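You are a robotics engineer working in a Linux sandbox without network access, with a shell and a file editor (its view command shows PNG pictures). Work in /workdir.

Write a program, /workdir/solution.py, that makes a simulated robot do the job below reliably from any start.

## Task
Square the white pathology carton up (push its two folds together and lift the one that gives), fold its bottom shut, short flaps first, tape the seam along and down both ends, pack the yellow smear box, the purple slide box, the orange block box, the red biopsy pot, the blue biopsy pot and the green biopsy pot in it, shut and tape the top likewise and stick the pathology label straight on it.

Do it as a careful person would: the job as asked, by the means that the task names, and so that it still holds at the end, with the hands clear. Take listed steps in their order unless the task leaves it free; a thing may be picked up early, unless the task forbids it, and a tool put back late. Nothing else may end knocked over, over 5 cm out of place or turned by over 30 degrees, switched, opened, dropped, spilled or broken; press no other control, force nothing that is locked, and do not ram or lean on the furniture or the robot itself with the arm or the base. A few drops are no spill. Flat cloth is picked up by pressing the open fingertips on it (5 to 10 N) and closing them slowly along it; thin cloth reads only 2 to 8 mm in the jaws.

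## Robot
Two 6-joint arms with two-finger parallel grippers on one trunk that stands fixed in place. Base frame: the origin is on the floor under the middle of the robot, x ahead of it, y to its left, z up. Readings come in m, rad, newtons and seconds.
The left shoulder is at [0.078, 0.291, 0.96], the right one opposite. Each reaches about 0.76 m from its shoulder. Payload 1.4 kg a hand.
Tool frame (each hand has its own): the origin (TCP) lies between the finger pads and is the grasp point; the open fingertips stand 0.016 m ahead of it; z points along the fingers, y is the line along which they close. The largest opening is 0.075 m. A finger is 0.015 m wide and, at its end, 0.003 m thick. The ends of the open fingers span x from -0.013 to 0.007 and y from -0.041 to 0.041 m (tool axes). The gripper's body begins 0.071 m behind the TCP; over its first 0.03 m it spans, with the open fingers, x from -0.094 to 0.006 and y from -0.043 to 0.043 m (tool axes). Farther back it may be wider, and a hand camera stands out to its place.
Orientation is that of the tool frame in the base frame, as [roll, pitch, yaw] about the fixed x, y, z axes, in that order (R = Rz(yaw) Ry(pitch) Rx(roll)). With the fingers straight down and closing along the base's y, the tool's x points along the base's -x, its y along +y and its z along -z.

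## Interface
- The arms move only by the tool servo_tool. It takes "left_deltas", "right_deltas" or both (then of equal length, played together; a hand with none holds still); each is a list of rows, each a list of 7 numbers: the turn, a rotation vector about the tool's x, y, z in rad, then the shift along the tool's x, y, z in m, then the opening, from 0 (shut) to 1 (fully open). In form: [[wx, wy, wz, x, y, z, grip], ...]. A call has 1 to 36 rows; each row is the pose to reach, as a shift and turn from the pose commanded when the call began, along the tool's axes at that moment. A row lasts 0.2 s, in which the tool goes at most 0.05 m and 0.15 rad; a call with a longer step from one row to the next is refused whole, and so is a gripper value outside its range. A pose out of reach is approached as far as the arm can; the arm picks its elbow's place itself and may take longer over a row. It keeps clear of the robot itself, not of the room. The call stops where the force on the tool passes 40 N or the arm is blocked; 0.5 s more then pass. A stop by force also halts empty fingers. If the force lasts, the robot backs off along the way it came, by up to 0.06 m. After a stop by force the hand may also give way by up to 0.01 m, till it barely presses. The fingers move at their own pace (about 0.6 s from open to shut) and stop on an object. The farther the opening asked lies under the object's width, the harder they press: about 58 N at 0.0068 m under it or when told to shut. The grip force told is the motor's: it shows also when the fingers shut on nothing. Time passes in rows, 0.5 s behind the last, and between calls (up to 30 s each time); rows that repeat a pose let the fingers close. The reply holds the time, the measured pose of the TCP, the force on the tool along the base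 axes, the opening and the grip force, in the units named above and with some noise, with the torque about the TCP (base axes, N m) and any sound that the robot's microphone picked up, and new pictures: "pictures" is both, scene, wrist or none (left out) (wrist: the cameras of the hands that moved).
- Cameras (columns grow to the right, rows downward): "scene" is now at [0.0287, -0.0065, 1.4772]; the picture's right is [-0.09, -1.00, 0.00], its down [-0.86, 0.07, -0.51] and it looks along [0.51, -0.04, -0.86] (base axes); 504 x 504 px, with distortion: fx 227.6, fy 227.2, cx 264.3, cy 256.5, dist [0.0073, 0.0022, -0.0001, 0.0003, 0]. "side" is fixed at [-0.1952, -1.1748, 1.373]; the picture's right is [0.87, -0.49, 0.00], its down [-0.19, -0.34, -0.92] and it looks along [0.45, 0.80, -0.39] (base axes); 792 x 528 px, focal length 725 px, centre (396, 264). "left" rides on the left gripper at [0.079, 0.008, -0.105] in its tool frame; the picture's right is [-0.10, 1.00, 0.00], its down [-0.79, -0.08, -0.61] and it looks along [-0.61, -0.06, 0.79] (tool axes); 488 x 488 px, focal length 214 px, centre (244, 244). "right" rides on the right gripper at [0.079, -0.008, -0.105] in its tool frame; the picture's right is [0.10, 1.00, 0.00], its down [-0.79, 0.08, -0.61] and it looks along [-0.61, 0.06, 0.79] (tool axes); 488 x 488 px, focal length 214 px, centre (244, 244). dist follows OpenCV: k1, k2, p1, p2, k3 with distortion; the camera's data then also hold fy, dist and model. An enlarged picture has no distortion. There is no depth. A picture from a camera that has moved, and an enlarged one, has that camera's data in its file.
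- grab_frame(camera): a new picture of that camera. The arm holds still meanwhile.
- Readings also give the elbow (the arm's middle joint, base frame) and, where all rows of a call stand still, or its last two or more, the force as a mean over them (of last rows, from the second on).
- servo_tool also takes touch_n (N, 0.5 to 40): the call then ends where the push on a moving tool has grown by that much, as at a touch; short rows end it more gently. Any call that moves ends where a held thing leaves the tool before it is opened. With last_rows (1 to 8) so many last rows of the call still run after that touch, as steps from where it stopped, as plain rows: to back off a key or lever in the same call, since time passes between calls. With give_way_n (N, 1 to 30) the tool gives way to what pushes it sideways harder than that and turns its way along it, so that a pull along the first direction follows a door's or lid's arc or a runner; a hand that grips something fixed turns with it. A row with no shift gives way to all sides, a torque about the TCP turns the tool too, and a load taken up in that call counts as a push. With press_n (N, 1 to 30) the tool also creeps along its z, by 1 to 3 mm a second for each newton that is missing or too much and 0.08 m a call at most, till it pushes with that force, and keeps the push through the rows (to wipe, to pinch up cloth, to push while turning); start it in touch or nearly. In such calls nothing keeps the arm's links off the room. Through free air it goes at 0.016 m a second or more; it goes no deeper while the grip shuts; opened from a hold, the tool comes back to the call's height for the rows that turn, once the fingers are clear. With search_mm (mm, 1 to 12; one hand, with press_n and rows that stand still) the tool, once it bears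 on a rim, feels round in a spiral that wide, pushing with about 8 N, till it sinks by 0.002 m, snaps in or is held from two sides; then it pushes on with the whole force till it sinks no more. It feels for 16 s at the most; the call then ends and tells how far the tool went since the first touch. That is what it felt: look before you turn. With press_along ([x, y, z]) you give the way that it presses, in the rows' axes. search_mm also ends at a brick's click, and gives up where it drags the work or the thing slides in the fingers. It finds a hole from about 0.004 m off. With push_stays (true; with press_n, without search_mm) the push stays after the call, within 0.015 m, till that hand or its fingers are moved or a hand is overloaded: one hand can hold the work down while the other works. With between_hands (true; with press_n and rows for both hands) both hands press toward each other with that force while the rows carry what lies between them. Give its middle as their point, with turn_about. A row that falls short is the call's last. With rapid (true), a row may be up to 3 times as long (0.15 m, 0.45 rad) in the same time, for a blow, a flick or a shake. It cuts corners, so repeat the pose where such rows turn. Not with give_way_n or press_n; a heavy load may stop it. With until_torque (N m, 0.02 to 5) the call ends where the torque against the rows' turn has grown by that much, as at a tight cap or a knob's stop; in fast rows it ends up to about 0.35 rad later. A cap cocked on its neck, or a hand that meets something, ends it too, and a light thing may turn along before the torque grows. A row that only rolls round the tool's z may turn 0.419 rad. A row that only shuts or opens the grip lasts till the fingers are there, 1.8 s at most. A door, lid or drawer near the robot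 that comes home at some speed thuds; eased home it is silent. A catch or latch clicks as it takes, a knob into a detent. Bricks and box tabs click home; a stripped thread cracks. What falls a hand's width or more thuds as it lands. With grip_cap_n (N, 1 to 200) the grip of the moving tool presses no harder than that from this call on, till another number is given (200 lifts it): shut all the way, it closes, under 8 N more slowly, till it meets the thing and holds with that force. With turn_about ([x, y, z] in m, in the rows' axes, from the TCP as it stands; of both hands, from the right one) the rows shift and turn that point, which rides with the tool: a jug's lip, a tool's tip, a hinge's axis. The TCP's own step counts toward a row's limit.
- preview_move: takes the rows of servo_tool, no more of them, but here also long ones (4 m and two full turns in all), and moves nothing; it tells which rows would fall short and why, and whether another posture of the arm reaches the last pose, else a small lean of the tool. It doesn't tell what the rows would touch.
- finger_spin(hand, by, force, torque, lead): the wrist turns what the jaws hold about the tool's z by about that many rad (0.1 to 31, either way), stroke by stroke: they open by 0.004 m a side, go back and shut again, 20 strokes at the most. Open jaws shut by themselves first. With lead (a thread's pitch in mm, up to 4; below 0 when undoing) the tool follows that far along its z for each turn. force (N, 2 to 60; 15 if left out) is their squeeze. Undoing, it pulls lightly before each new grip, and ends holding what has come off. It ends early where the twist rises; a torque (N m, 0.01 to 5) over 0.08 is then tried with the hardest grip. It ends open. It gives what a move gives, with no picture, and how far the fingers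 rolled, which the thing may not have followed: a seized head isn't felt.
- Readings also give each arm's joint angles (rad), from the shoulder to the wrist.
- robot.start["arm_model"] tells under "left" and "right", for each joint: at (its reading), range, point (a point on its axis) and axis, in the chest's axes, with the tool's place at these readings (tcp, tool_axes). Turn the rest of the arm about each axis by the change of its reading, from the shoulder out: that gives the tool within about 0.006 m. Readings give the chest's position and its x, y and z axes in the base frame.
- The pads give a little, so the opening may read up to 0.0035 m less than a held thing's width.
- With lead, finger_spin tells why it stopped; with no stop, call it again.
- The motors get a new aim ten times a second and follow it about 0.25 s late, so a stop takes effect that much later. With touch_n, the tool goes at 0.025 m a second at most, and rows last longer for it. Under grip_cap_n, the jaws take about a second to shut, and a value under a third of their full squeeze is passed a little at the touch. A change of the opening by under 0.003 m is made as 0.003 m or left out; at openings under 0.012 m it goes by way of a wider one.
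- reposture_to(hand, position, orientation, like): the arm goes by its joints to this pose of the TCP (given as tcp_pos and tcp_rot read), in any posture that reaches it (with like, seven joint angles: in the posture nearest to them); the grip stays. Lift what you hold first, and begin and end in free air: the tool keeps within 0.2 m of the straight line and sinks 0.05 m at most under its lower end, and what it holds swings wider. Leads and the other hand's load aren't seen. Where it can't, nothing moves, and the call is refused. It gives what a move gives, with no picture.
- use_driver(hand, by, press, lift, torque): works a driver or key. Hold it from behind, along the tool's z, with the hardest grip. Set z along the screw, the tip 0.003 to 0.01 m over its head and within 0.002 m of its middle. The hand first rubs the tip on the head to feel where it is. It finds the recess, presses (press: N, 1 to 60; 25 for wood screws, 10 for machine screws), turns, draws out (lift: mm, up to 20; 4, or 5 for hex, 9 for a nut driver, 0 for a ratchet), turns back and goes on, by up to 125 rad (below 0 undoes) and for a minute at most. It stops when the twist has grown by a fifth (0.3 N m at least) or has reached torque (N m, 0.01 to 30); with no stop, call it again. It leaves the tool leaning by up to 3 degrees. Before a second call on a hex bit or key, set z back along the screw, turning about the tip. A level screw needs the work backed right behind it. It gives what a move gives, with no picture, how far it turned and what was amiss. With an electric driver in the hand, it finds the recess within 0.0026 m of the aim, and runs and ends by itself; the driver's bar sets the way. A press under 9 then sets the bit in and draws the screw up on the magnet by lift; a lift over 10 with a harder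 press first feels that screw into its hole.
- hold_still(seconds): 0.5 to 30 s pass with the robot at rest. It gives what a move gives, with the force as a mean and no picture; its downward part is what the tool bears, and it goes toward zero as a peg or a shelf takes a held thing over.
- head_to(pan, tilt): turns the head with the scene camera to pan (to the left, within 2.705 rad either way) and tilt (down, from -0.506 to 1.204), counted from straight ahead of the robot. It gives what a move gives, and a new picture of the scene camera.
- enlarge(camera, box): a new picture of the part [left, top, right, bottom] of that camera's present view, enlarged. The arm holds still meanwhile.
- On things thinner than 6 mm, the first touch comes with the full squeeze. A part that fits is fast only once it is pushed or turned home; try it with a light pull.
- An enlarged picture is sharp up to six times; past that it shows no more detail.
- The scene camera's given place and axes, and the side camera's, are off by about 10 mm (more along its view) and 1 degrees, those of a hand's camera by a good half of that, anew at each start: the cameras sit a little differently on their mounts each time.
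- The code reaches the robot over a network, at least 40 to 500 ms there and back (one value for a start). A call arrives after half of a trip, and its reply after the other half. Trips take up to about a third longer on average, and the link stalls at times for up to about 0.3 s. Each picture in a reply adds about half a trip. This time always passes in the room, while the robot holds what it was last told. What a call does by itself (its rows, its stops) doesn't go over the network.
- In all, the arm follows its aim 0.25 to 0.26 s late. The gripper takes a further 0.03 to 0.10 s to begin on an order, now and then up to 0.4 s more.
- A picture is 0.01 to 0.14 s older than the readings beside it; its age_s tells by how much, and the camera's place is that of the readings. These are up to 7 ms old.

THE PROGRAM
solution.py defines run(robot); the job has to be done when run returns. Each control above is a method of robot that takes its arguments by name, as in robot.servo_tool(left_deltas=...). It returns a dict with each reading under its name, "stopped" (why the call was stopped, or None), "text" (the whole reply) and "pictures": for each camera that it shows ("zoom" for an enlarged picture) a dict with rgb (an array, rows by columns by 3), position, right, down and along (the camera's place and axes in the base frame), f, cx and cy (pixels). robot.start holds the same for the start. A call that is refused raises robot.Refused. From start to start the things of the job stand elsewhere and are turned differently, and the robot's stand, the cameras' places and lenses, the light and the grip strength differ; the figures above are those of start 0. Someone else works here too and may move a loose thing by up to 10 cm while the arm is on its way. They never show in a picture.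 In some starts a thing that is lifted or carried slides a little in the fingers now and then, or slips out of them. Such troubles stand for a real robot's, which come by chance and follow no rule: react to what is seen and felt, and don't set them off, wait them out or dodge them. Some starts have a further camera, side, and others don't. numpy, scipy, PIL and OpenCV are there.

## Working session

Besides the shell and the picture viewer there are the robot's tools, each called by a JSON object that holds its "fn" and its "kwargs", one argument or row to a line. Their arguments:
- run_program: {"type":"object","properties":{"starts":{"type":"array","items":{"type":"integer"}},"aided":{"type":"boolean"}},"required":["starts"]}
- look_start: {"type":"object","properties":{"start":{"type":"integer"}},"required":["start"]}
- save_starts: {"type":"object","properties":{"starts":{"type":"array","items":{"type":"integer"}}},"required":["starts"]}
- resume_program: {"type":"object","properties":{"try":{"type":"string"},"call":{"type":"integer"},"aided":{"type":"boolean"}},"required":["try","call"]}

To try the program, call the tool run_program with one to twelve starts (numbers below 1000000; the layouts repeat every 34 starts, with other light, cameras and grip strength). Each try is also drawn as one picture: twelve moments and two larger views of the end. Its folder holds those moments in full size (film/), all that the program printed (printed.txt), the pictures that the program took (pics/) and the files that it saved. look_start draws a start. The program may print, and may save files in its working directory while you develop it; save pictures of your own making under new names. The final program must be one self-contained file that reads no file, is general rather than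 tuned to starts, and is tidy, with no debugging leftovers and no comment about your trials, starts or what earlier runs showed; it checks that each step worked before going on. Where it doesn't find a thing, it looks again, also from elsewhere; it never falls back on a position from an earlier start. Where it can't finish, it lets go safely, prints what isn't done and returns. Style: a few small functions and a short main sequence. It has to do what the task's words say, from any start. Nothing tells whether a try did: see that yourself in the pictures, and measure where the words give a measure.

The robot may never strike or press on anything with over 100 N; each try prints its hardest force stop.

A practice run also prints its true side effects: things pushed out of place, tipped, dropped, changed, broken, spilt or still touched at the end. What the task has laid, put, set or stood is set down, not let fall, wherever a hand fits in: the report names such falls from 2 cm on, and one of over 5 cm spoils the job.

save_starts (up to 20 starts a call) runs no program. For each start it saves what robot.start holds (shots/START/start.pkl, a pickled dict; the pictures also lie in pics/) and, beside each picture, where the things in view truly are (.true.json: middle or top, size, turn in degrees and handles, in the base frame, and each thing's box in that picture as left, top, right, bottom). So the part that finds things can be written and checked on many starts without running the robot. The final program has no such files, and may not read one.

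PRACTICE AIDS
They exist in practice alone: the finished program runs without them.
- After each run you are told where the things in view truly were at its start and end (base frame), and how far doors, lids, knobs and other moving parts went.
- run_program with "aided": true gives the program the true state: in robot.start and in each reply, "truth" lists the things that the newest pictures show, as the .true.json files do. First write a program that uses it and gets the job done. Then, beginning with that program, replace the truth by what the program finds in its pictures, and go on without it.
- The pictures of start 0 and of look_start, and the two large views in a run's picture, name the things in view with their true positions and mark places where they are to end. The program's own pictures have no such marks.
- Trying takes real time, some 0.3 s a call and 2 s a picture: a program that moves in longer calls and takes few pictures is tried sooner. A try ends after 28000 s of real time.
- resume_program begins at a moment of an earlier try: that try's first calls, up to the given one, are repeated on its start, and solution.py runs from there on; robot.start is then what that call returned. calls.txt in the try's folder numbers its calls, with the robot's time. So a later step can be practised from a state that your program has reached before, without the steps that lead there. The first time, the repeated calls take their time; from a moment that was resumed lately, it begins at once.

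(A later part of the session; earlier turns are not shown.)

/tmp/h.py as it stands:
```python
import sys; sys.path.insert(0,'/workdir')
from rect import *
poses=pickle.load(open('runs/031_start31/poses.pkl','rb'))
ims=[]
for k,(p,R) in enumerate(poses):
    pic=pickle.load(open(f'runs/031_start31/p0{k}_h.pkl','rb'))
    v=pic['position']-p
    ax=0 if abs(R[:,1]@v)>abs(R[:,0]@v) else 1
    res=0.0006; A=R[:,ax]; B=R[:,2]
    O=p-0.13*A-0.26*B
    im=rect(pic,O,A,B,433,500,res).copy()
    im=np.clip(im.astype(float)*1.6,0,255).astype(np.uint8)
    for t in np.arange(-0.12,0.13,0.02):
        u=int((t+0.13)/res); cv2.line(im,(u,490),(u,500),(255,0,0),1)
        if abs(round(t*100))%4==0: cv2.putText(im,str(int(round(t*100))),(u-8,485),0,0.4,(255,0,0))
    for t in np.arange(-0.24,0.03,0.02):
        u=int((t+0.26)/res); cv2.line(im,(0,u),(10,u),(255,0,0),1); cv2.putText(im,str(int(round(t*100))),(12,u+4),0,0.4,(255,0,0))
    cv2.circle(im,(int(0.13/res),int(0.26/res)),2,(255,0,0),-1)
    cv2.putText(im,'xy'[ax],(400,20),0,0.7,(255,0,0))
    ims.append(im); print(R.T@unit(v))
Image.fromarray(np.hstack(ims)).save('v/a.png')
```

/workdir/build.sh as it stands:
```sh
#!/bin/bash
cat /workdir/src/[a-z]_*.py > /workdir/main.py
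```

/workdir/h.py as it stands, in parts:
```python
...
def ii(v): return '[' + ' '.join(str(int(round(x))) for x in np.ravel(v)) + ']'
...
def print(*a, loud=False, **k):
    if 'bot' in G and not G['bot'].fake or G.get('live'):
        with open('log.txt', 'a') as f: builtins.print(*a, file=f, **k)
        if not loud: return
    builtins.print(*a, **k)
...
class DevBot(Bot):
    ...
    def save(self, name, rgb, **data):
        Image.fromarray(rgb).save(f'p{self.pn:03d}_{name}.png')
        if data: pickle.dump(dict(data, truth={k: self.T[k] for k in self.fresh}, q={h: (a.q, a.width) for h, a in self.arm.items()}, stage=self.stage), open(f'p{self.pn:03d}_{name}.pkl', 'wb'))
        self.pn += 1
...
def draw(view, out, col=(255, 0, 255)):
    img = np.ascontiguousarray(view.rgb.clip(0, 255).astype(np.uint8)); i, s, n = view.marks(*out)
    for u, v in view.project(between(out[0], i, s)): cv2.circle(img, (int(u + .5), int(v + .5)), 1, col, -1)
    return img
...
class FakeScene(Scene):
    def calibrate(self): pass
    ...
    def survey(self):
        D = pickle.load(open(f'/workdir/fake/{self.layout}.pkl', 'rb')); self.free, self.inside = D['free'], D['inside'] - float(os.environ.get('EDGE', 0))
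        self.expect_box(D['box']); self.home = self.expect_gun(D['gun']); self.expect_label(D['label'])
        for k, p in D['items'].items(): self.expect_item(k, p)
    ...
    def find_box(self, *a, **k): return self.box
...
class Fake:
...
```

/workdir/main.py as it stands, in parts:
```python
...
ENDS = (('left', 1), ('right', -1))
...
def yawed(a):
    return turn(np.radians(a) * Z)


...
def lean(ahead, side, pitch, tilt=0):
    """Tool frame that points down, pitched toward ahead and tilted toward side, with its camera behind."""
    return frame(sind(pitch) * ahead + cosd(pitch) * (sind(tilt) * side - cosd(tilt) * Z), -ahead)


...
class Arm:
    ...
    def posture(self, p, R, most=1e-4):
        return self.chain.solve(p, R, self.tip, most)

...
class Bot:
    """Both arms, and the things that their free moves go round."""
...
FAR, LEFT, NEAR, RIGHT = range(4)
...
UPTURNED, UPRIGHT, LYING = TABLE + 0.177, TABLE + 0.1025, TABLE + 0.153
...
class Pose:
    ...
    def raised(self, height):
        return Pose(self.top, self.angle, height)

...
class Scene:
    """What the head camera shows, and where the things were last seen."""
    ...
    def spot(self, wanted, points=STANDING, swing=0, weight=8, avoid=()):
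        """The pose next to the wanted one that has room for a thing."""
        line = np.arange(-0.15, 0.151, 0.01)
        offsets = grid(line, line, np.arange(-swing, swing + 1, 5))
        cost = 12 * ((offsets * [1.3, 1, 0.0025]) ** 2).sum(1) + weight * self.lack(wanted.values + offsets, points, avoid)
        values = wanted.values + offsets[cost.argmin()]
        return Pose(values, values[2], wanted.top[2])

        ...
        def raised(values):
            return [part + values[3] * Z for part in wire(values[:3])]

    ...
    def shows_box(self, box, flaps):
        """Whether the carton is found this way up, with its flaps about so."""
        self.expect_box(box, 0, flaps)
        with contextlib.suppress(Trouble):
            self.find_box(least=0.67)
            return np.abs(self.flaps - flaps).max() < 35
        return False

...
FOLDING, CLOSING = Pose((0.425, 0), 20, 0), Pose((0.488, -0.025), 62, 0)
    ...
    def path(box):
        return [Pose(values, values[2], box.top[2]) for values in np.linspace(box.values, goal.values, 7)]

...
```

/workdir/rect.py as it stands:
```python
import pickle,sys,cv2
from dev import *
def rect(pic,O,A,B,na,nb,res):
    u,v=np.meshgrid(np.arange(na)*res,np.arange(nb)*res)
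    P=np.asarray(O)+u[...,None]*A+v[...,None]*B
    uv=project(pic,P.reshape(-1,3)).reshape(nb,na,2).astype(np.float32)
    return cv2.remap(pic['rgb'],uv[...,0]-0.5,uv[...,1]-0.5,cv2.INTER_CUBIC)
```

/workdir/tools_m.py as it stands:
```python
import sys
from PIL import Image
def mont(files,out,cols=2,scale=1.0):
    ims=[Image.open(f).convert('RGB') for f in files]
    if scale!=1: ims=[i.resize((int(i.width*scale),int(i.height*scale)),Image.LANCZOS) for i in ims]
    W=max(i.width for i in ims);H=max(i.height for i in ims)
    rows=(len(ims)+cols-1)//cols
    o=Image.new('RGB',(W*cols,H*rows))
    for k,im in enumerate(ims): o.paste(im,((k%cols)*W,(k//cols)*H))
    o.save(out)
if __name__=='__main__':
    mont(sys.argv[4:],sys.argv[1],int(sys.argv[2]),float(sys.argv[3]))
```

```bash
cd /workdir && for s in 1009 1010; do echo == $s; awk '$1>95 && $1<330 {printf "%s%s ", ($3=="servo_tool"?"":$1":"), ($3=="servo_tool"?".":substr($3,1,1))}' runs/115_start$s/calls.txt; echo; ls runs/115_start$s/pics | grep zoom.png | sort -n | awk -F_ '$1>95 && $1<330' | tr '\n' ' '; echo; done; head -c 600 runs/115_start1009/pics/$(ls runs/115_start1009/pics | grep zoom.json | head -1)
```

```text
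== 1009
96:s 97:s 98:s 99:s 100:s 101:s 102:s 103:s 104:s 105:s 106:s 107:s 108:s 109:s 110:s 111:s 112:s 113:s 114:s 115:s 116:s 117:s 118:s 119:s 120:s 121:s 122:s 123:s 124:s 125:s 126:s 127:s 128:s 129:s 130:s 131:s 132:s 133:s 134:s 135:s 136:s 137:s 138:s 139:s 140:s 141:s 142:s 143:s 144:s 145:s 146:s 147:s 148:s 149:s 150:s 151:s 152:s 153:s 154:s 155:s 156:s 157:s 158:s 159:s 160:s 161:s 162:s 163:s 164:s 165:s 166:s 167:s 168:s 169:s 170:s 171:s 172:s 173:s 174:s 175:s 176:s 177:s 178:s 179:s 180:s 181:s 182:s 183:s 184:s 185:s 186:s 187:s 188:s 189:s 190:s 191:s 192:s 193:s 194:s 195:s 196:s 197:s 198:s 199:s 200:s 201:s 202:s 203:s 204:s 205:s 206:s 207:s 208:s 209:s 210:s 211:s 212:s 213:s 214:s 215:s 216:s 217:s 218:s 219:s 220:s 221:s 222:s 223:s 224:s 225:s 226:s 227:s 228:s 229:s 230:s 231:s 232:s 233:s 234:s 235:s 236:s 237:s 238:s 239:s 240:s 241:s 242:s 243:s 244:s 245:s 246:s 247:s 248:s 249:s 250:s 251:s 252:s 253:s 254:s 255:s 256:s 257:s 258:s 259:s 260:s 261:s 262:s 263:s 264:s 265:s 266:s 267:s 268:s 269:s 270:s 271:s 272:s 273:s 274:s 275:s 276:s 277:s 278:s 279:s 280:s 281:s 282:s 283:s 284:s 285:s 286:s 287:s 288:s 289:s 290:s 291:s 292:s 293:s 294:s 295:s 296:s 297:s 298:s 299:s 300:s 301:s 302:s 303:s 304:s 305:s 306:s 307:s 308:s 309:s 310:s 311:s 312:s 313:s 314:s 315:s 316:s 317:s 318:s 319:s 320:s 321:s 322:s 323:s 324:s 325:s 326:s 327:s 328:s 329:s 
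103_zoom.png 157_zoom.png 159_zoom.png 163_zoom.png 174_zoom.png 176_zoom.png 180_zoom.png 229_zoom.png 231_zoom.png 235_zoom.png 251_zoom.png 253_zoom.png 255_zoom.png 257_zoom.png 259_zoom.png 261_zoom.png 263_zoom.png 265_zoom.png 267_zoom.png 269_zoom.png 271_zoom.png 273_zoom.png 275_zoom.png 277_zoom.png 279_zoom.png 281_zoom.png 283_zoom.png 285_zoom.png 287_zoom.png 289_zoom.png 291_zoom.png 293_zoom.png 295_zoom.png 297_zoom.png 299_zoom.png 301_zoom.png 303_zoom.png 305_zoom.png 319_zoom.png 321_zoom.png 323_zoom.png 325_zoom.png 327_zoom.png 329_zoom.png 
== 1010
96:s 97:s 98:s 99:s 100:s 101:s 102:s 103:s 104:s 105:s 106:s 107:s 108:s 109:s 110:s 111:s 112:s 113:s 114:s 115:s 116:s 117:s 118:s 119:s 120:s 121:s 122:s 123:s 124:s 125:s 126:s 127:s 128:s 129:s 130:s 131:s 132:s 133:s 134:s 135:s 136:s 137:s 138:s 139:s 140:s 141:s 142:s 143:s 144:s 145:s 146:s 147:s 148:s 149:s 150:s 151:s 152:s 153:s 154:s 155:s 156:s 157:s 158:s 159:s 160:s 161:s 162:s 163:s 164:s 165:s 166:s 167:s 168:s 169:s 170:s 171:s 172:s 173:s 174:s 175:s 176:s 177:s 178:s 179:s 180:s 181:s 182:s 183:s 184:s 185:s 186:s 187:s 188:s 189:s 190:s 191:s 192:s 193:s 194:s 195:s 196:s 197:s 198:s 199:s 200:s 201:s 202:s 203:s 204:s 205:s 206:s 207:s 208:s 209:s 210:s 211:s 212:s 213:s 214:s 215:s 216:s 217:s 218:s 219:s 220:s 221:s 222:s 223:s 224:s 225:s 226:s 227:s 228:s 229:s 230:s 231:s 232:s 233:s 234:s 235:s 236:s 237:s 238:s 239:s 240:s 241:s 242:s 243:s 244:s 245:s 246:s 247:s 248:s 249:s 250:s 251:s 252:s 253:s 254:s 255:s 256:s 257:s 258:s 259:s 260:s 261:s 262:s 263:s 264:s 265:s 266:s 267:s 268:s 269:s 270:s 271:s 272:s 273:s 274:s 275:s 276:s 277:s 278:s 279:s 280:s 281:s 282:s 283:s 284:s 285:s 286:s 287:s 288:s 289:s 290:s 291:s 292:s 293:s 294:s 295:s 296:s 297:s 298:s 299:s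 300:s 301:s 302:s 303:s 304:s 305:s 306:s 307:s 308:s 309:s 310:s 311:s 312:s 313:s 314:s 315:s 316:s 317:s 318:s 319:s 320:s 321:s 322:s 323:s 324:s 325:s 326:s 327:s 328:s 329:s 
103_zoom.png 158_zoom.png 160_zoom.png 164_zoom.png 175_zoom.png 177_zoom.png 181_zoom.png 225_zoom.png 227_zoom.png 231_zoom.png 247_zoom.png 249_zoom.png 251_zoom.png 253_zoom.png 255_zoom.png 257_zoom.png 261_zoom.png 272_zoom.png 276_zoom.png 278_zoom.png 280_zoom.png 282_zoom.png 284_zoom.png 286_zoom.png 288_zoom.png 290_zoom.png 292_zoom.png 294_zoom.png 296_zoom.png 298_zoom.png 300_zoom.png 314_zoom.png 316_zoom.png 318_zoom.png 320_zoom.png 322_zoom.png 324_zoom.png 326_zoom.png 328_zoom.png 
{"position": [-0.0296, 0.0592, 1.4662], "right": [0.9635, -0.2677, 0.0], "down": [-0.2494, -0.8977, -0.3632], "along": [0.0972, 0.3499, -0.9317], "f": 366.4, "cx": 212.3, "cy": 242.3, "age_s": 0.02}
```

```bash
cd /workdir && P=runs/115_start1009/pics; Q=runs/115_start1010/pics; python tools_m.py v/a.png 4 0.62 $P/176_zoom.png $P/229_zoom.png $P/235_zoom.png $P/250_scene.png $Q/177_zoom.png $Q/227_zoom.png $Q/231_zoom.png $Q/246_scene.png $Q/247_zoom.png $Q/257_zoom.png $Q/261_zoom.png $Q/272_zoom.png $Q/276_zoom.png $Q/275_scene.png $P/251_zoom.png $P/253_zoom.png; awk '$1>225 && $1<252 {printf "%s %s %s;", $1,$2,$4}' runs/115_start1009/calls.txt; echo;  awk '$1>220 && $1<276 {printf "%s %s %s;", $1,$2,$4}' runs/115_start1010/calls.txt
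```

```text
226 300.0 head_to;227 300.1 enlarge;228 301.7 head_to;229 301.9 enlarge;230 303.5 head_to;231 303.6 enlarge;232 306.3 head_to;233 306.5 enlarge;234 309.6 head_to;235 309.7 enlarge;236 312.0 head_to;237 312.1 enlarge;238 314.2 head_to;239 314.4 enlarge;240 316.6 head_to;241 316.8 enlarge;242 319.8 head_to;243 320.0 enlarge;244 322.3 head_to;245 322.4 enlarge;246 324.2 head_to;247 324.3 enlarge;248 327.2 head_to;249 327.3 enlarge;250 330.2 head_to;251 330.3 enlarge;
221 364.9 servo_tool;222 367.4 servo_tool;223 368.8 head_to;224 369.4 enlarge;225 371.3 head_to;226 371.8 enlarge;227 373.8 head_to;228 374.2 enlarge;229 376.8 head_to;230 377.3 enlarge;231 379.2 head_to;232 379.7 enlarge;233 381.6 head_to;234 382.2 enlarge;235 385.5 servo_tool;236 387.1 servo_tool;237 388.5 head_to;238 389.0 enlarge;239 390.9 servo_tool;240 392.1 servo_tool;241 393.4 servo_tool;242 395.3 servo_tool;243 398.9 servo_tool;244 403.6 servo_tool;245 405.6 servo_tool;246 406.7 servo_tool;247 408.1 servo_tool;248 409.6 head_to;249 410.1 enlarge;250 414.3 servo_tool;251 416.0 servo_tool;252 417.3 head_to;253 417.8 enlarge;254 419.8 head_to;255 420.2 enlarge;256 422.7 head_to;257 423.2 enlarge;258 426.6 head_to;259 427.1 enlarge;260 430.3 head_to;261 430.8 enlarge;262 433.0 head_to;263 433.5 enlarge;264 436.3 head_to;265 436.8 enlarge;266 440.2 head_to;267 440.7 enlarge;268 443.8 head_to;269 444.3 enlarge;270 446.6 head_to;271 447.2 enlarge;272 450.1 head_to;273 450.6 enlarge;274 453.7 head_to;275 454.2 enlarge;
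```

View /workdir/v/a.png

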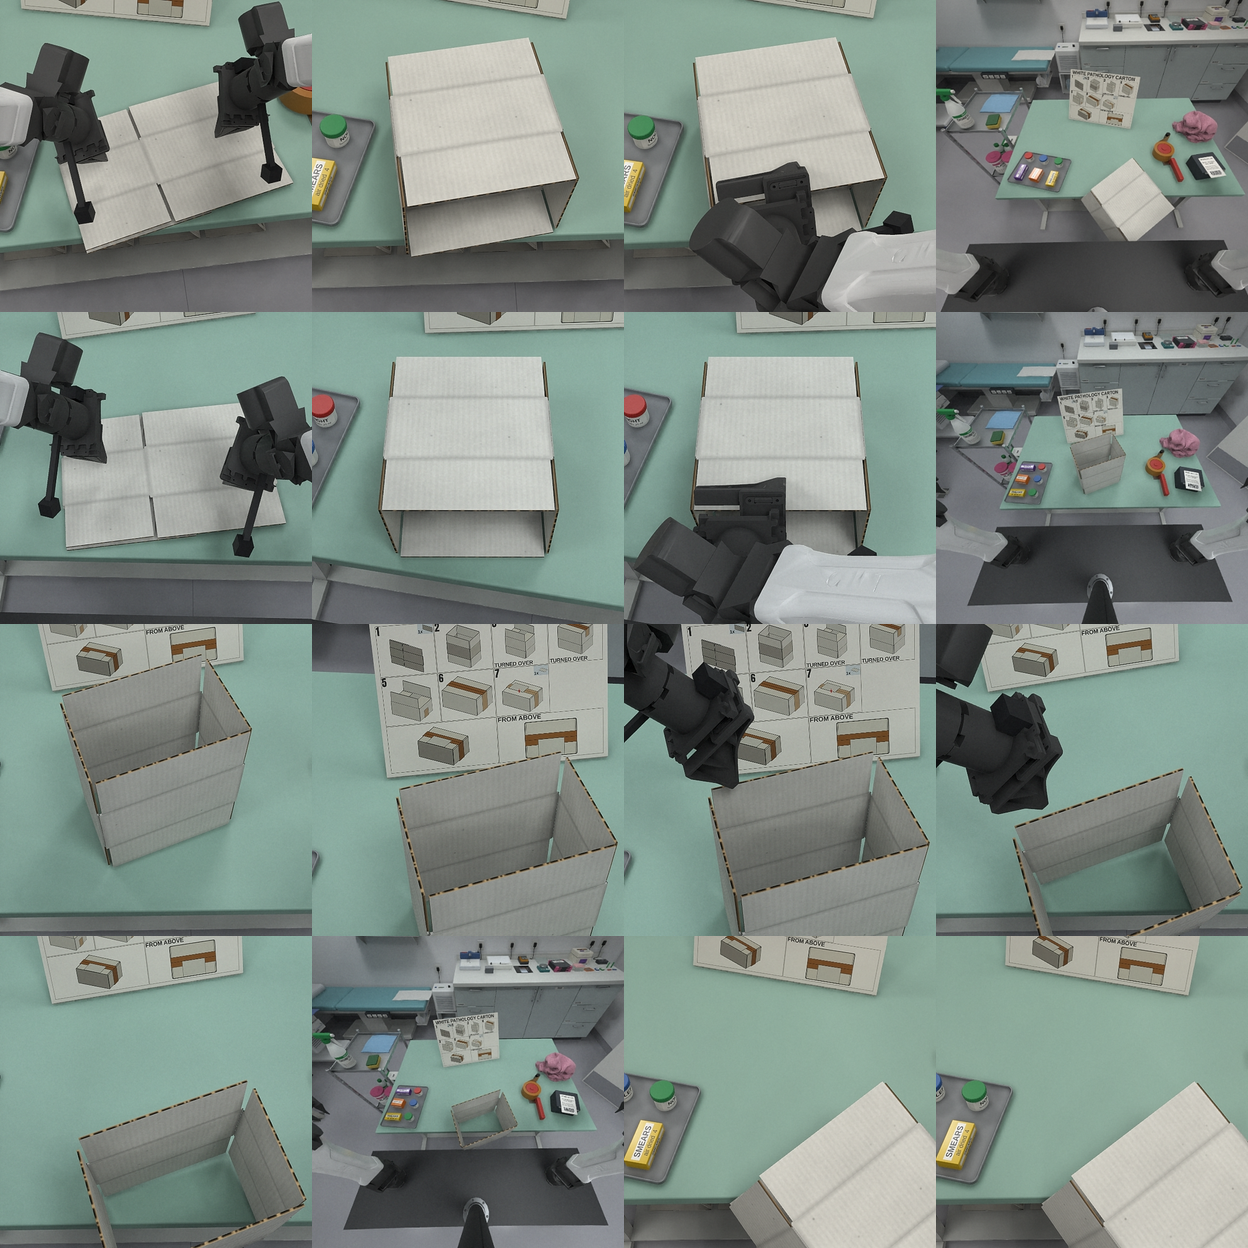

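```bash
cd /workdir && cat > rp.py <<'Q'
"""replay vision on the pictures of a plain run"""
import sys, json, glob, os
from PIL import Image
import h
from h import *
class RBot(Bot):
    fake = False
    def __init__(s, run):
        Bot.__init__(s, Fake(pickle.load(open('/workdir/shots/0/start.pkl', 'rb'))))
        s.run = run; s.k = 0; s.stage = ''; s.pn = 0
        s.files = sorted(glob.glob(run + '/pics/*.png'), key=lambda f: int(os.path.basename(f).split('_')[0]))
        for hh, side in ENDS:
            out = yawed(55 * side); a = s.arm[hh]; a.q = a.wanted = a.posture(np.array([0.25, 0.57 * side, 1.0]), lean(out[:, 0], out[:, 1], 15))
    def park(s, *a): pass
    def pic(s, kind):
        for f in s.files:
            n, c = os.path.basename(f)[:-4].split('_')
            if int(n) > s.k and c == kind:
                s.k = int(n); d = {k: np.array(v) if isinstance(v, list) else v for k, v in json.load(open(f[:-4] + '.json')).items()}; d['rgb'] = np.array(Image.open(f).convert('RGB')); return d
    def call(s, name, **kw):
        kind = {'head_to': 'scene', 'enlarge': 'zoom'}.get(name) or kw['camera']
        return {'pictures': {kind: s.pic(kind)}}
shown = []
def dev(tag, *x):
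    if tag == 'fit':
        name, view, wire, values, seen, found = x
        builtins.print('fit', bot.k, name, f'{found.sum() / (seen.sum() + 1e-9):.2f}/{seen.sum():.0f}', ii(values * np.r_[1000, 1000, np.ones(len(values) - 2)])); shown.append(draw(view, wire(values)))
m.dev = dev
def load(run):
    global bot
    bot = RBot(run); scene = Scene(bot); scene.calibrate(); scene.survey(); shown.clear(); return bot, scene
def sheet(out='v/a.png', cols=3, scale=0.8):
    import tools_m
    for k, im in enumerate(shown): Image.fromarray(im).save(f'/tmp/s{k}.png')
    tools_m.mont([f'/tmp/s{k}.png' for k in range(len(shown))], out, cols, scale)
Q
cat > t1.py <<'Q'
from rp import *
bot, scene = load('runs/115_start1010')
box = scene.spot(FOLDING.raised(UPTURNED), swing=15); print(box.values)
bot.k = 245
print(scene.shows_box(box, np.zeros(4)), bot.k)
scene.find_box(FAR, NEAR); print(bot.k)
sheet(cols=4, scale=0.62)
Q
./build.sh; python t1.py
```

```text
fit 15 flat carton 0.98/129 [512 -23 23 0]
fit 19 tape gun 0.91/148 [394 -371 -1]
fit 23 label 0.96/135 [401 -508 -14]
fit 27 yellow smear box 0.98/101 [365 457 -93]
fit 31 purple slide box 0.54/111 [538 442 -79]
fit 35 orange block box 0.92/104 [449 450 80]
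fit 39 red biopsy pot 0.90/68 [526 348 -9]
fit 43 blue biopsy pot 0.89/72 [441 355 -9]
fit 47 green biopsy pot 0.88/73 [357 362 -9]
[ 0.425  0.    20.   ]
fit 247 carton 0.47/456 [421 -12 22 -2 0 -1 2 -1]
fit 247 carton2 0.53/409 [421 -12 22 -2 69 1 5 -1]
fit 249 carton 0.47/456 [421 -12 22 -2 2 -1 2 -1]
fit 249 carton2 0.52/409 [421 -12 22 -2 69 1 5 -1]
fit 253 carton 0.67/433 [615 55 22 -3 -3 -1 2 -1]
fit 253 carton2 0.70/433 [615 54 22 -4 -3 -1 2 -1]
True 253
fit 255 carton 0.69/432 [615 54 22 -4 -2 0 2 -2]
fit 255 carton2 0.71/431 [615 54 22 -4 -3 1 2 -2]
255
```

View /workdir/v/a.png

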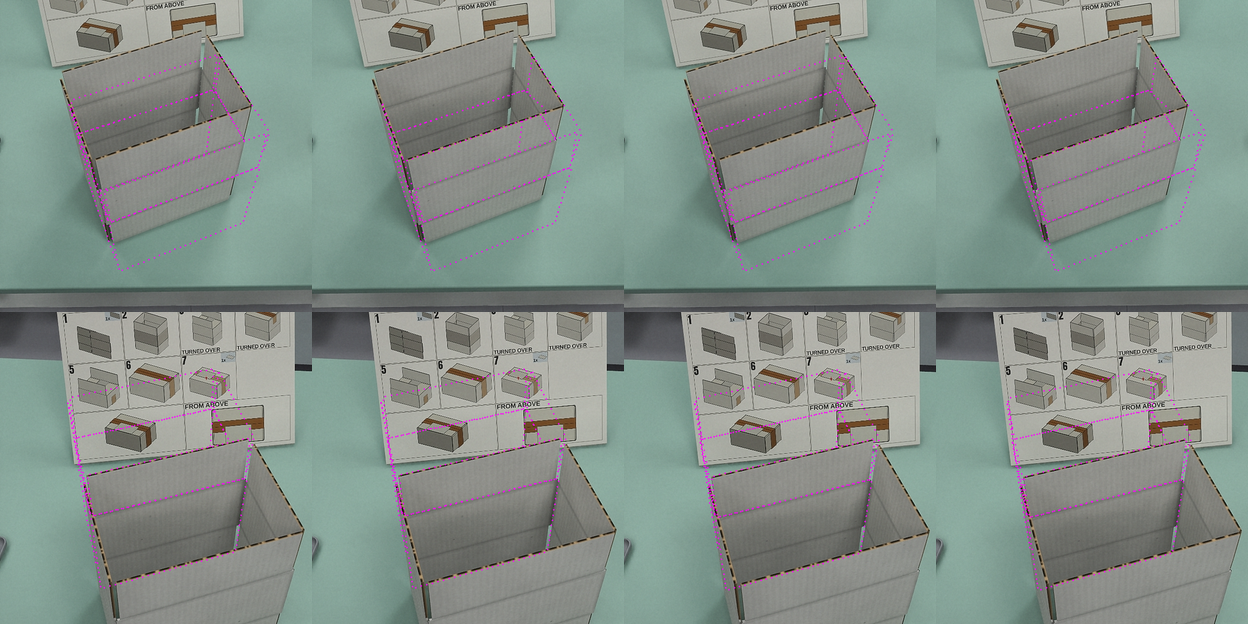

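```bash
cd /workdir && awk '$1>200 && $1<228 {printf "%s\n", $0}' runs/115_start1009/calls.txt | tr '\n' ';'; echo; ls runs/115_start1009/film runs/115_start1009/pics | head -30; grep -v "servo_tool$\|head_to$\|enlarge$\|grab_frame$" runs/115_start10*/calls.txt | head -20; cat > solution.py <<'Q'
from PIL import Image
def run(robot):
    print(robot.start['text'][:1500])
    for c in ('scene', 'right', 'side'):
        try: r = robot.grab_frame(camera=c)
        except Exception as e: continue
        Image.fromarray(r['pictures'][c]['rgb']).save(f'my_{c}.png')
Q
```

```text
201 250.8 s servo_tool;202 254.4 s servo_tool;203 257.0 s servo_tool;204 260.2 s servo_tool;205 261.4 s head_to;206 261.5 s enlarge;207 263.1 s head_to;208 263.2 s enlarge;209 267.6 s servo_tool;210 269.8 s servo_tool;211 270.9 s head_to;212 271.0 s enlarge;213 272.5 s servo_tool;214 273.6 s servo_tool;215 274.6 s servo_tool;216 276.8 s servo_tool;217 283.6 s servo_tool;218 286.0 s servo_tool;219 287.6 s servo_tool;220 289.0 s servo_tool;221 289.8 s servo_tool;222 292.6 s servo_tool;223 293.8 s servo_tool;224 296.7 s servo_tool;225 298.9 s servo_tool;226 300.0 s head_to;227 300.1 s enlarge;
runs/115_start1009/film:
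00_0s.png
01_1014s.png
02_1087s.png
03_1127s.png
04_1156s.png
05_1189s.png
06_1204s.png
07_1219s.png
08_1227s.png
09_1236s.png
10_1246s.png
11_1268s.png

runs/115_start1009/pics:
000_left.json
000_left.png
000_right.json
000_right.png
000_scene.json
000_scene.png
000_side.json
000_side.png
004_scene.json
004_scene.png
005_zoom.json
005_zoom.png
006_scene.json
006_scene.png
007_zoom.json
```

{"fn": "resume_program", "kwargs": {
  "try": "115_start1009",
  "call": 217,
  "aided": true
}}

```text
start 1009: the program ran to its end; ended at 284 s after 3 calls; force stops 0; side effects: lab carton back bottom is still touched; picture: runs/116_start1009/film.png
truly, at the start (base frame, m): white pathology carton middle [0.52, -0.032, 0.742], turned -91.0 degrees; yellow smear box middle [0.471, 0.225, 0.755], turned -12.0 degrees; white pathology carton inside top [0.476, -0.031, 0.818], turned -91.0 degrees; purple slide box middle [0.511, 0.39, 0.759], turned -11.0 degrees; orange block box middle [0.491, 0.308, 0.761], turned -18.0 degrees; red biopsy pot middle [0.604, 0.368, 0.765], turned -14.0 degrees; blue biopsy pot middle [0.584, 0.285, 0.765], turned -14.0 degrees; green biopsy pot middle [0.564, 0.203, 0.765], turned -14.0 degrees; pathology label middle [0.492, -0.554, 0.815], turned -81.0 degrees; white pathology carton front bottom flap middle [0.432, -0.03, 0.742], turned to 0.0 degrees (shut 90.0, open 0.0); white pathology carton left bottom flap middle [0.436, 0.005, 0.748], turned to 0.0 degrees (shut 90.0, open 0.0); white pathology carton back bottom flap middle [0.429, -0.18, 0.751], turned to 0.0 degrees (shut 90.0, open 0.0); white pathology carton right bottom flap middle [0.432, -0.215, 0.744], turned to -0.0 degrees (shut 90.0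, open 0.0); white pathology carton left wall middle [0.521, 0.003, 0.748], turned to 2.0 degrees (shut 90.0, open 0.0); white pathology carton back wall middle [0.517, -0.182, 0.751], turned to 178.0 degrees (shut 90.0, open 0.0); white pathology carton right wall middle [0.517, -0.217, 0.744], turned to 2.0 degrees (shut 90.0, open 0.0)
truly, at the end (base frame, m): white pathology carton middle [0.496, -0.008, 0.747], turned -82.0 degrees; yellow smear box middle [0.471, 0.225, 0.755], turned -12.0 degrees; white pathology carton inside top [0.459, -0.013, 0.827], turned -82.0 degrees; purple slide box middle [0.511, 0.39, 0.759], turned -11.0 degrees; orange block box middle [0.491, 0.308, 0.761], turned -18.0 degrees; red biopsy pot middle [0.604, 0.368, 0.765], turned -14.0 degrees; blue biopsy pot middle [0.584, 0.285, 0.765], turned -14.0 degrees; green biopsy pot middle [0.564, 0.203, 0.765], turned -14.0 degrees; pathology label middle [0.492, -0.554, 0.815], turned -81.0 degrees; white pathology carton back bottom flap middle [0.429, -0.035, 0.922], turned to -23.7 degrees (shut 90.0, open 0.0); white pathology carton back wall middle [0.512, -0.024, 0.899], turned to 96.7 degrees (shut 90.0, open 0.0); white pathology carton right bottom flap middle [0.435, -0.138, 0.83], turned to -0.0 degrees (shut 90.0, open 0.0); white pathology carton left bottom flap middle [0.405, 0.084, 0.831], turned to 0.0 degrees (shut 90.0, open 0.0); white pathology carton front bottom flap middle [0.408, -0.02, 0.755], turned to 0.0 degrees (shut 90.0, open 0.0); white pathology carton right wall middle [0.519, -0.127, 0.823], turned to 83.3 degrees (shut 90.0, open 0.0); white pathology carton left wall middle [0.489, 0.095, 0.823], turned to 83.3 degrees (shut 90.0, open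 0.0)
truly, parts that move: white pathology carton front bottom flap turns from 90 (shut) to 0 (open) degrees: 0 at the start, 0 to 0 on the way, 0 at the end; white pathology carton left bottom flap turns from 90 (shut) to 0 (open) degrees: 0 at the start, 0 to 0 on the way, 0 at the end; white pathology carton back bottom flap turns from 90 (shut) to 0 (open) degrees: 0 at the start, -23.7 to 0 on the way, -23.7 at the end; white pathology carton right bottom flap turns from 90 (shut) to 0 (open) degrees: -0 at the start, -0 to -0 on the way, -0 at the end; white pathology carton left wall turns from 90 (shut) to 0 (open) degrees: 2 at the start, 2 to 135 on the way, 83.3 at the end; white pathology carton back wall turns from 90 (shut) to 0 (open) degrees: 178 at the start, 45 to 178 on the way, 96.7 at the end; white pathology carton right wall turns from 90 (shut) to 0 (open) degrees: 2 at the start, 2 to 135 on the way, 83.3 at the end; white pathology carton left top flap turns from 90 (shut) to 0 (open) degrees: 0 at the start, 0 to 0 on the way, 0 at the end
time: 283.6
left_tcp_pos: [0.2622, 0.5789, 1.011]
left_tcp_rot: [-3.136, 0.3, -2.208]
left_force: [0.7, -0.4, -1.3]
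left_mean force: [1.08, 0.42, -2.01]
left_ft_torque: [0.03, -0.2, 0.04]
left_gripper_width: 0.0
left_grip_force: 43.8
left_joint angles: [-0.946, 0.175, 0.0, 1.503, 1.164, 1.562, -0.012]
left_elbow: [0.0978, 0.353, 1.2202]
right_tcp_pos: [0.4103, -0.0407, 0.9331]
right_tcp_rot: [-2.159, 0.016, -1.487]
right_force: [-0.1, 1.3, -2.8]
right_mean force: [-0.47, 0.27, -4.19]
right_ft_torque: [-0.01, -0.29, -0.01]
right_gripper_width: 0.0038
right_grip_force: 19.5
right_joint angles: [0.946, 0.279, 0.0, 2.098, -0.014, 2.248, -0.986]
right_elbow: [0.1139, -0.225, 1.2142]
right joints allow a turn about the tool's z of: [3.142, -1.047]
chest position: [-0.0, -0.0001, 0.9601]
chest axes: [[1.0, 0.0, 0.0], [0.0, 1.0, 0.0], [0.0, 0.0, 1.0]]
head pan, tilt: [-0.047, 0.984]
```

{"fn": "resume_program", "kwargs": {
  "try": "115_start1009",
  "call": 218,
  "aided": true
}}

```text
start 1009: the program ran to its end; ended at 287 s after 3 calls; force stops 0; side effects: lab carton back bottom is still touched; picture: runs/117_start1009/film.png
truly, at the start (base frame, m): white pathology carton middle [0.52, -0.032, 0.742], turned -91.0 degrees; yellow smear box middle [0.471, 0.225, 0.755], turned -12.0 degrees; white pathology carton inside top [0.476, -0.031, 0.818], turned -91.0 degrees; purple slide box middle [0.511, 0.39, 0.759], turned -11.0 degrees; orange block box middle [0.491, 0.308, 0.761], turned -18.0 degrees; red biopsy pot middle [0.604, 0.368, 0.765], turned -14.0 degrees; blue biopsy pot middle [0.584, 0.285, 0.765], turned -14.0 degrees; green biopsy pot middle [0.564, 0.203, 0.765], turned -14.0 degrees; pathology label middle [0.492, -0.554, 0.815], turned -81.0 degrees; white pathology carton front bottom flap middle [0.432, -0.03, 0.742],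 turned to 0.0 degrees (shut 90.0, open 0.0); white pathology carton left bottom flap middle [0.436, 0.005, 0.748], turned to 0.0 degrees (shut 90.0, open 0.0); white pathology carton back bottom flap middle [0.429, -0.18, 0.751], turned to 0.0 degrees (shut 90.0, open 0.0); white pathology carton right bottom flap middle [0.432, -0.215, 0.744], turned to -0.0 degrees (shut 90.0, open 0.0); white pathology carton left wall middle [0.521, 0.003, 0.748], turned to 2.0 degrees (shut 90.0, open 0.0); white pathology carton back wall middle [0.517, -0.182, 0.751], turned to 178.0 degrees (shut 90.0, open 0.0); white pathology carton right wall middle [0.517, -0.217, 0.744], turned to 2.0 degrees (shut 90.0, open 0.0)
truly, at the end (base frame, m): white pathology carton middle [0.419, -0.016, 0.849], turned -71.0 degrees; yellow smear box middle [0.471, 0.225, 0.755], turned -12.0 degrees; white pathology carton inside top [0.441, -0.007, 0.935], turned -71.0 degrees; purple slide box middle [0.511, 0.39, 0.759], turned -11.0 degrees; orange block box middle [0.491, 0.308, 0.761], turned -18.0 degrees; red biopsy pot middle [0.604, 0.368, 0.765], turned -14.0 degrees; blue biopsy pot middle [0.584, 0.285, 0.765], turned -14.0 degrees; green biopsy pot middle [0.564, 0.203, 0.765], turned -14.0 degrees; pathology label middle [0.492, -0.554, 0.815], turned -81.0 degrees; white pathology carton back bottom flap middle [0.471, -0.013, 1.024], turned to -8.1 degrees (shut 90.0, open 0.0); white pathology carton back wall middle [0.527, 0.005, 0.957], turned to 96.7 degrees (shut 90.0, open 0.0); white pathology carton right bottom flap middle [0.452, -0.129, 0.966], turned to -0.0 degrees (shut 90.0, open 0.0); white pathology carton left bottom flap middle [0.38, 0.082, 0.962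], turned to 0.0 degrees (shut 90.0, open 0.0); white pathology carton front bottom flap middle [0.36, -0.035, 0.912], turned to 0.0 degrees (shut 90.0, open 0.0); white pathology carton right wall middle [0.509, -0.111, 0.905], turned to 83.3 degrees (shut 90.0, open 0.0); white pathology carton left wall middle [0.437, 0.1, 0.901], turned to 83.3 degrees (shut 90.0, open 0.0)
truly, parts that move: white pathology carton front bottom flap turns from 90 (shut) to 0 (open) degrees: 0 at the start, 0 to 0 on the way, 0 at the end; white pathology carton left bottom flap turns from 90 (shut) to 0 (open) degrees: 0 at the start, 0 to 0 on the way, 0 at the end; white pathology carton back bottom flap turns from 90 (shut) to 0 (open) degrees: 0 at the start, -23.7 to 0 on the way, -8.1 at the end; white pathology carton right bottom flap turns from 90 (shut) to 0 (open) degrees: -0 at the start, -0 to -0 on the way, -0 at the end; white pathology carton left wall turns from 90 (shut) to 0 (open) degrees: 2 at the start, 2 to 83.3 on the way, 83.3 at the end; white pathology carton back wall turns from 90 (shut) to 0 (open) degrees: 178 at the start, 96.7 to 178 on the way, 96.7 at the end; white pathology carton right wall turns from 90 (shut) to 0 (open) degrees: 2 at the start, 2 to 83.3 on the way, 83.3 at the end; white pathology carton back top flap turns from 90 (shut) to 0 (open) degrees: 0 at the start, 0 to 0 on the way, 0 at the end
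time: 286.0
left_tcp_pos: [0.2621, 0.579, 1.0112]
left_tcp_rot: [-3.136, 0.3, -2.208]
left_force: [0.7, -0.4, -1.2]
left_ft_torque: [0.06, -0.2, 0.05]
left_gripper_width: 0.0
left_grip_force: 43.8
left_joint angles: [-0.946, 0.175, 0.0, 1.503, 1.164, 1.562, -0.012]
left_elbow: [0.0978, 0.353, 1.2201]
right_tcp_pos: [0.4602, -0.0235, 1.0447]
right_tcp_rot: [-2.51, -0.009, -1.305]
right_force: [-7.7, -8.5, -7.4]
right_ft_torque: [0.05, -0.13, -0.15]
right_gripper_width: 0.003
right_grip_force: 20.6
right_joint angles: [0.787, 0.419, 0.0, 1.234, 0.927, 1.876, -1.141]
right_elbow: [0.1501, -0.21, 1.2011]
right joints allow a turn about the tool's z of: [3.316, -0.873]
chest position: [-0.0, -0.0001, 0.9601]
chest axes: [[1.0, 0.0, 0.0], [0.0, 1.0, 0.0], [0.0, 0.0, 1.0]]
head pan, tilt: [-0.047, 0.984]
```

```bash
cd /workdir && for d in runs/10[4-9]_* runs/11[0-4]_*; do n=$(ls $d | wc -l); [ $n -gt 0 ] && echo -n "$d:$n "; done; echo; grep -h "   stand\|carried" runs/1*/log.txt | head -40; cat > t2.py <<'Q'
from h import *
import glob
for d in sorted(glob.glob('runs/1*')):
    for f in sorted(glob.glob(d + '/p*_fit_carton2.pkl')):
        D = pickle.load(open(f, 'rb'))
        if D['stage'] in ('stand', 'stand2') and D['box'].top[2] != LYING:
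            print(d[5:], D['stage'], ii((D['values'][:3] - D['box'].values) * [1000, 1000, 1]), end=' | ')
Q
python t2.py
```

```text
runs/104_start0:4 runs/104_start12:4 runs/104_start23:4 runs/104_start26:4 runs/104_start28:4 runs/104_start6:4 runs/105_start0:63 runs/105_start12:62 runs/105_start26:47 runs/105_start28:32 runs/105_start5:76 runs/106_start0:127 runs/106_start12:149 runs/106_start19:137 runs/106_start23:137 runs/106_start26:113 runs/106_start28:87 runs/106_start33:96 runs/106_start5:139 runs/107_start0:212 runs/107_start12:336 runs/107_start19:166 runs/107_start2:231 runs/107_start23:135 runs/107_start26:65 runs/107_start28:175 runs/107_start33:136 runs/107_start5:147 runs/107_start9:144 runs/108_start0:32 runs/108_start12:34 runs/108_start19:36 runs/108_start2:32 runs/108_start23:32 runs/108_start28:32 runs/108_start5:32 runs/108_start9:34 
   38 carried  bbf=-3 bw=98 fbf=1 lbf=0 lw=82 rbf=0 rw=82 [0.334, -0.021, 0.864] -70.0 59 l[-3 3 4] r[2 -1 -9]
   49 carried  bbf=-5 btf=-0 bw=90 fbf=0 lbf=0 lw=90 rbf=0 [0.403, -0.005, 0.864] -83.0 53 r[3 1 7]
   32 carried  bbf=-7 bw=92 fbf=0 lbf=0 lw=88 rbf=0 rw=88 [0.338, -0.021, 0.854] -71.0 55 l[0 4 1] r[2 2 -16]
   34 carried  bbf=-8 bw=91 fbf=0 lbf=0 lw=89 rbf=0 rw=89 [0.347, -0.003, 0.865] -69.0 53 l[3 1 5] r[1 1 -4]
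   27 carried  bbf=-9 bw=90 fbf=0 lbf=0 lw=90 rbf=0 rw=90 [0.371, -0.003, 0.857] -85.0 51 l[-2 0 4]
   81 carried  btf=1 fbf=90 ftf=-0 ltf=0 lw=90 rtf=-0 rw=90 [0.506, 0.005, 0.877] -85.0 120 l[-2 -1 -2]
   30 carried  bbf=-4 btf=0 bw=90 fbf=0 lbf=0 lw=90 rbf=-0 [0.339, -0.031, 0.86] -69.0 58 l[-2 3 3] r[1 -2 -12]
   79 carried  btf=1 fbf=90 ftf=-0 ltf=-0 lw=89 rtf=0 rw=89 [0.487, 0.028, 0.864] -67.0 119 l[-1 1 -7] r[2 -2 -11]
   46 carried  bbf=-8 btf=0 bw=92 fbf=0 lbf=0 lw=88 rbf=0 [0.346, -0.016, 0.866] -69.0 54 l[-1 2 -6]
   61 carried  bbf=-1 bw=90 fbf=0 lbf=0 lw=90 rbf=-0 rw=90 [0.335, -0.037, 0.877] -70.0 59 l[-2 2 4] r[-1 -4 4]
   26 carried  bbf=-9 btf=0 bw=90 fbf=0 lbf=0 lw=90 rbf=0 [0.406, -0.003, 0.859] -83.0 51 r[4 -2 5]
   40 carried  bbf=-9 bw=91 fbf=0 lbf=0 lw=89 rbf=0 rw=89 [0.352, -0.025, 0.865] -69.0 53 l[-1 5 0] r[0 -3 -9]
   31 carried  bbf=-8 bw=90 fbf=0 lbf=0 lw=90 rbf=-0 rw=90 [0.344, -0.023, 0.866] -71.0 53 l[-1 3 3] r[0 -2 -3]
   31 carried  bbf=-8 bw=91 fbf=0 lbf=0 lw=89 rbf=-0 rw=89 [0.347, -0.004, 0.861] -69.0 53 l[-1 2 1] r[0 -2 -6]
   30 carried  bbf=-3 bw=90 fbf=0 lbf=0 lw=90 rbf=-0 rw=90 [0.34, -0.03, 0.868] -70.0 57 l[-2 2 -3] r[-1 3 -4]
```

```bash
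cd /workdir && ls runs/107_start0 | head -30 | tr '\n' ' '; grep -l carried runs/1*/log.txt | tr '\n' ' '; ls runs/106_start0 | tr '\n' ' '
```

```text
calls.txt ck_survey.pkl film.png log.txt p000_fit_flat.pkl p000_fit_flat.png p001_fit_tape.pkl p001_fit_tape.png p002_fit_label.pkl p002_fit_label.png p003_fit_yellow.pkl p003_fit_yellow.png p004_fit_purple.pkl p004_fit_purple.png p005_fit_orange.pkl p005_fit_orange.png p006_fit_red.pkl p006_fit_red.png p007_fit_blue.pkl p007_fit_blue.png p008_fit_green.pkl p008_fit_green.png p009_hand.png p010_fit_flat.pkl p010_fit_flat.png p011_hand.png p012_fit_flat.pkl p012_fit_flat.png p013_fit_flat.pkl p013_fit_flat.png p014_fit_flat.pkl p014_fit_flat.png p015_fit_flat.pkl p015_fit_flat.png p016_fit_flat.pkl p016_fit_flat.png p017_fit_flat.pkl p017_fit_flat.png p018_fit_flat.pkl p018_fit_flat.png p019_fit_flat.pkl p019_fit_flat.png p020_fit_flat.pkl p020_fit_flat.png p021_fit_flat.pkl p021_fit_flat.png p022_fit_flat.pkl p022_fit_flat.png p023_fit_flat.pkl p023_fit_flat.png p024_touchR.pkl p024_touchR.png p025_fit_flat.pkl p025_fit_flat.png p026_fit_flat.pkl p026_fit_flat.png p027_fit_flat.pkl p027_fit_flat.png p028_fit_flat.pkl p028_fit_flat.png p029_fit_flat.pkl p029_fit_flat.png p030_touchR.pkl p030_touchR.png p031_fit_flat.pkl p031_fit_flat.png p032_fit_flat.pkl p032_fit_flat.png p033_fit_flat.pkl p033_fit_flat.png p034_fit_flat.pkl p034_fit_flat.png p035_fit_flat.pkl p035_fit_flat.png p036_touchR.pkl p036_touchR.png p037_fit_flat.pkl p037_fit_flat.png p038_fit_flat.pkl p038_fit_flat.png p039_fit_flat.pkl p039_fit_flat.png p040_fit_flat.pkl p040_fit_flat.png p041_fit_flat.pkl p041_fit_flat.png p042_touchR.pkl p042_touchR.png p043_fit_flat.pkl p043_fit_flat.png p044_fit_flat.pkl p044_fit_flat.png p045_fit_flat.pkl p045_fit_flat.png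 p046_fit_flat.pkl p046_fit_flat.png p047_fit_flat.pkl p047_fit_flat.png p048_fit_flat.pkl p048_fit_flat.png p049_fit_flat.pkl p049_fit_flat.png p050_fit_flat.pkl p050_fit_flat.png p051_fit_flat.pkl p051_fit_flat.png p052_touchR.pkl p052_touchR.png p053_fit_flat.pkl p053_fit_flat.png p054_fit_flat.pkl p054_fit_flat.png p055_fit_flat.pkl p055_fit_flat.png p056_fit_flat.pkl p056_fit_flat.png p057_fit_flat.pkl p057_fit_flat.png p058_fit_flat.pkl p058_fit_flat.png p059_fit_flat.pkl p059_fit_flat.png p060_touchR.pkl p060_touchR.png printed.txt solution.py trace.txt 
```

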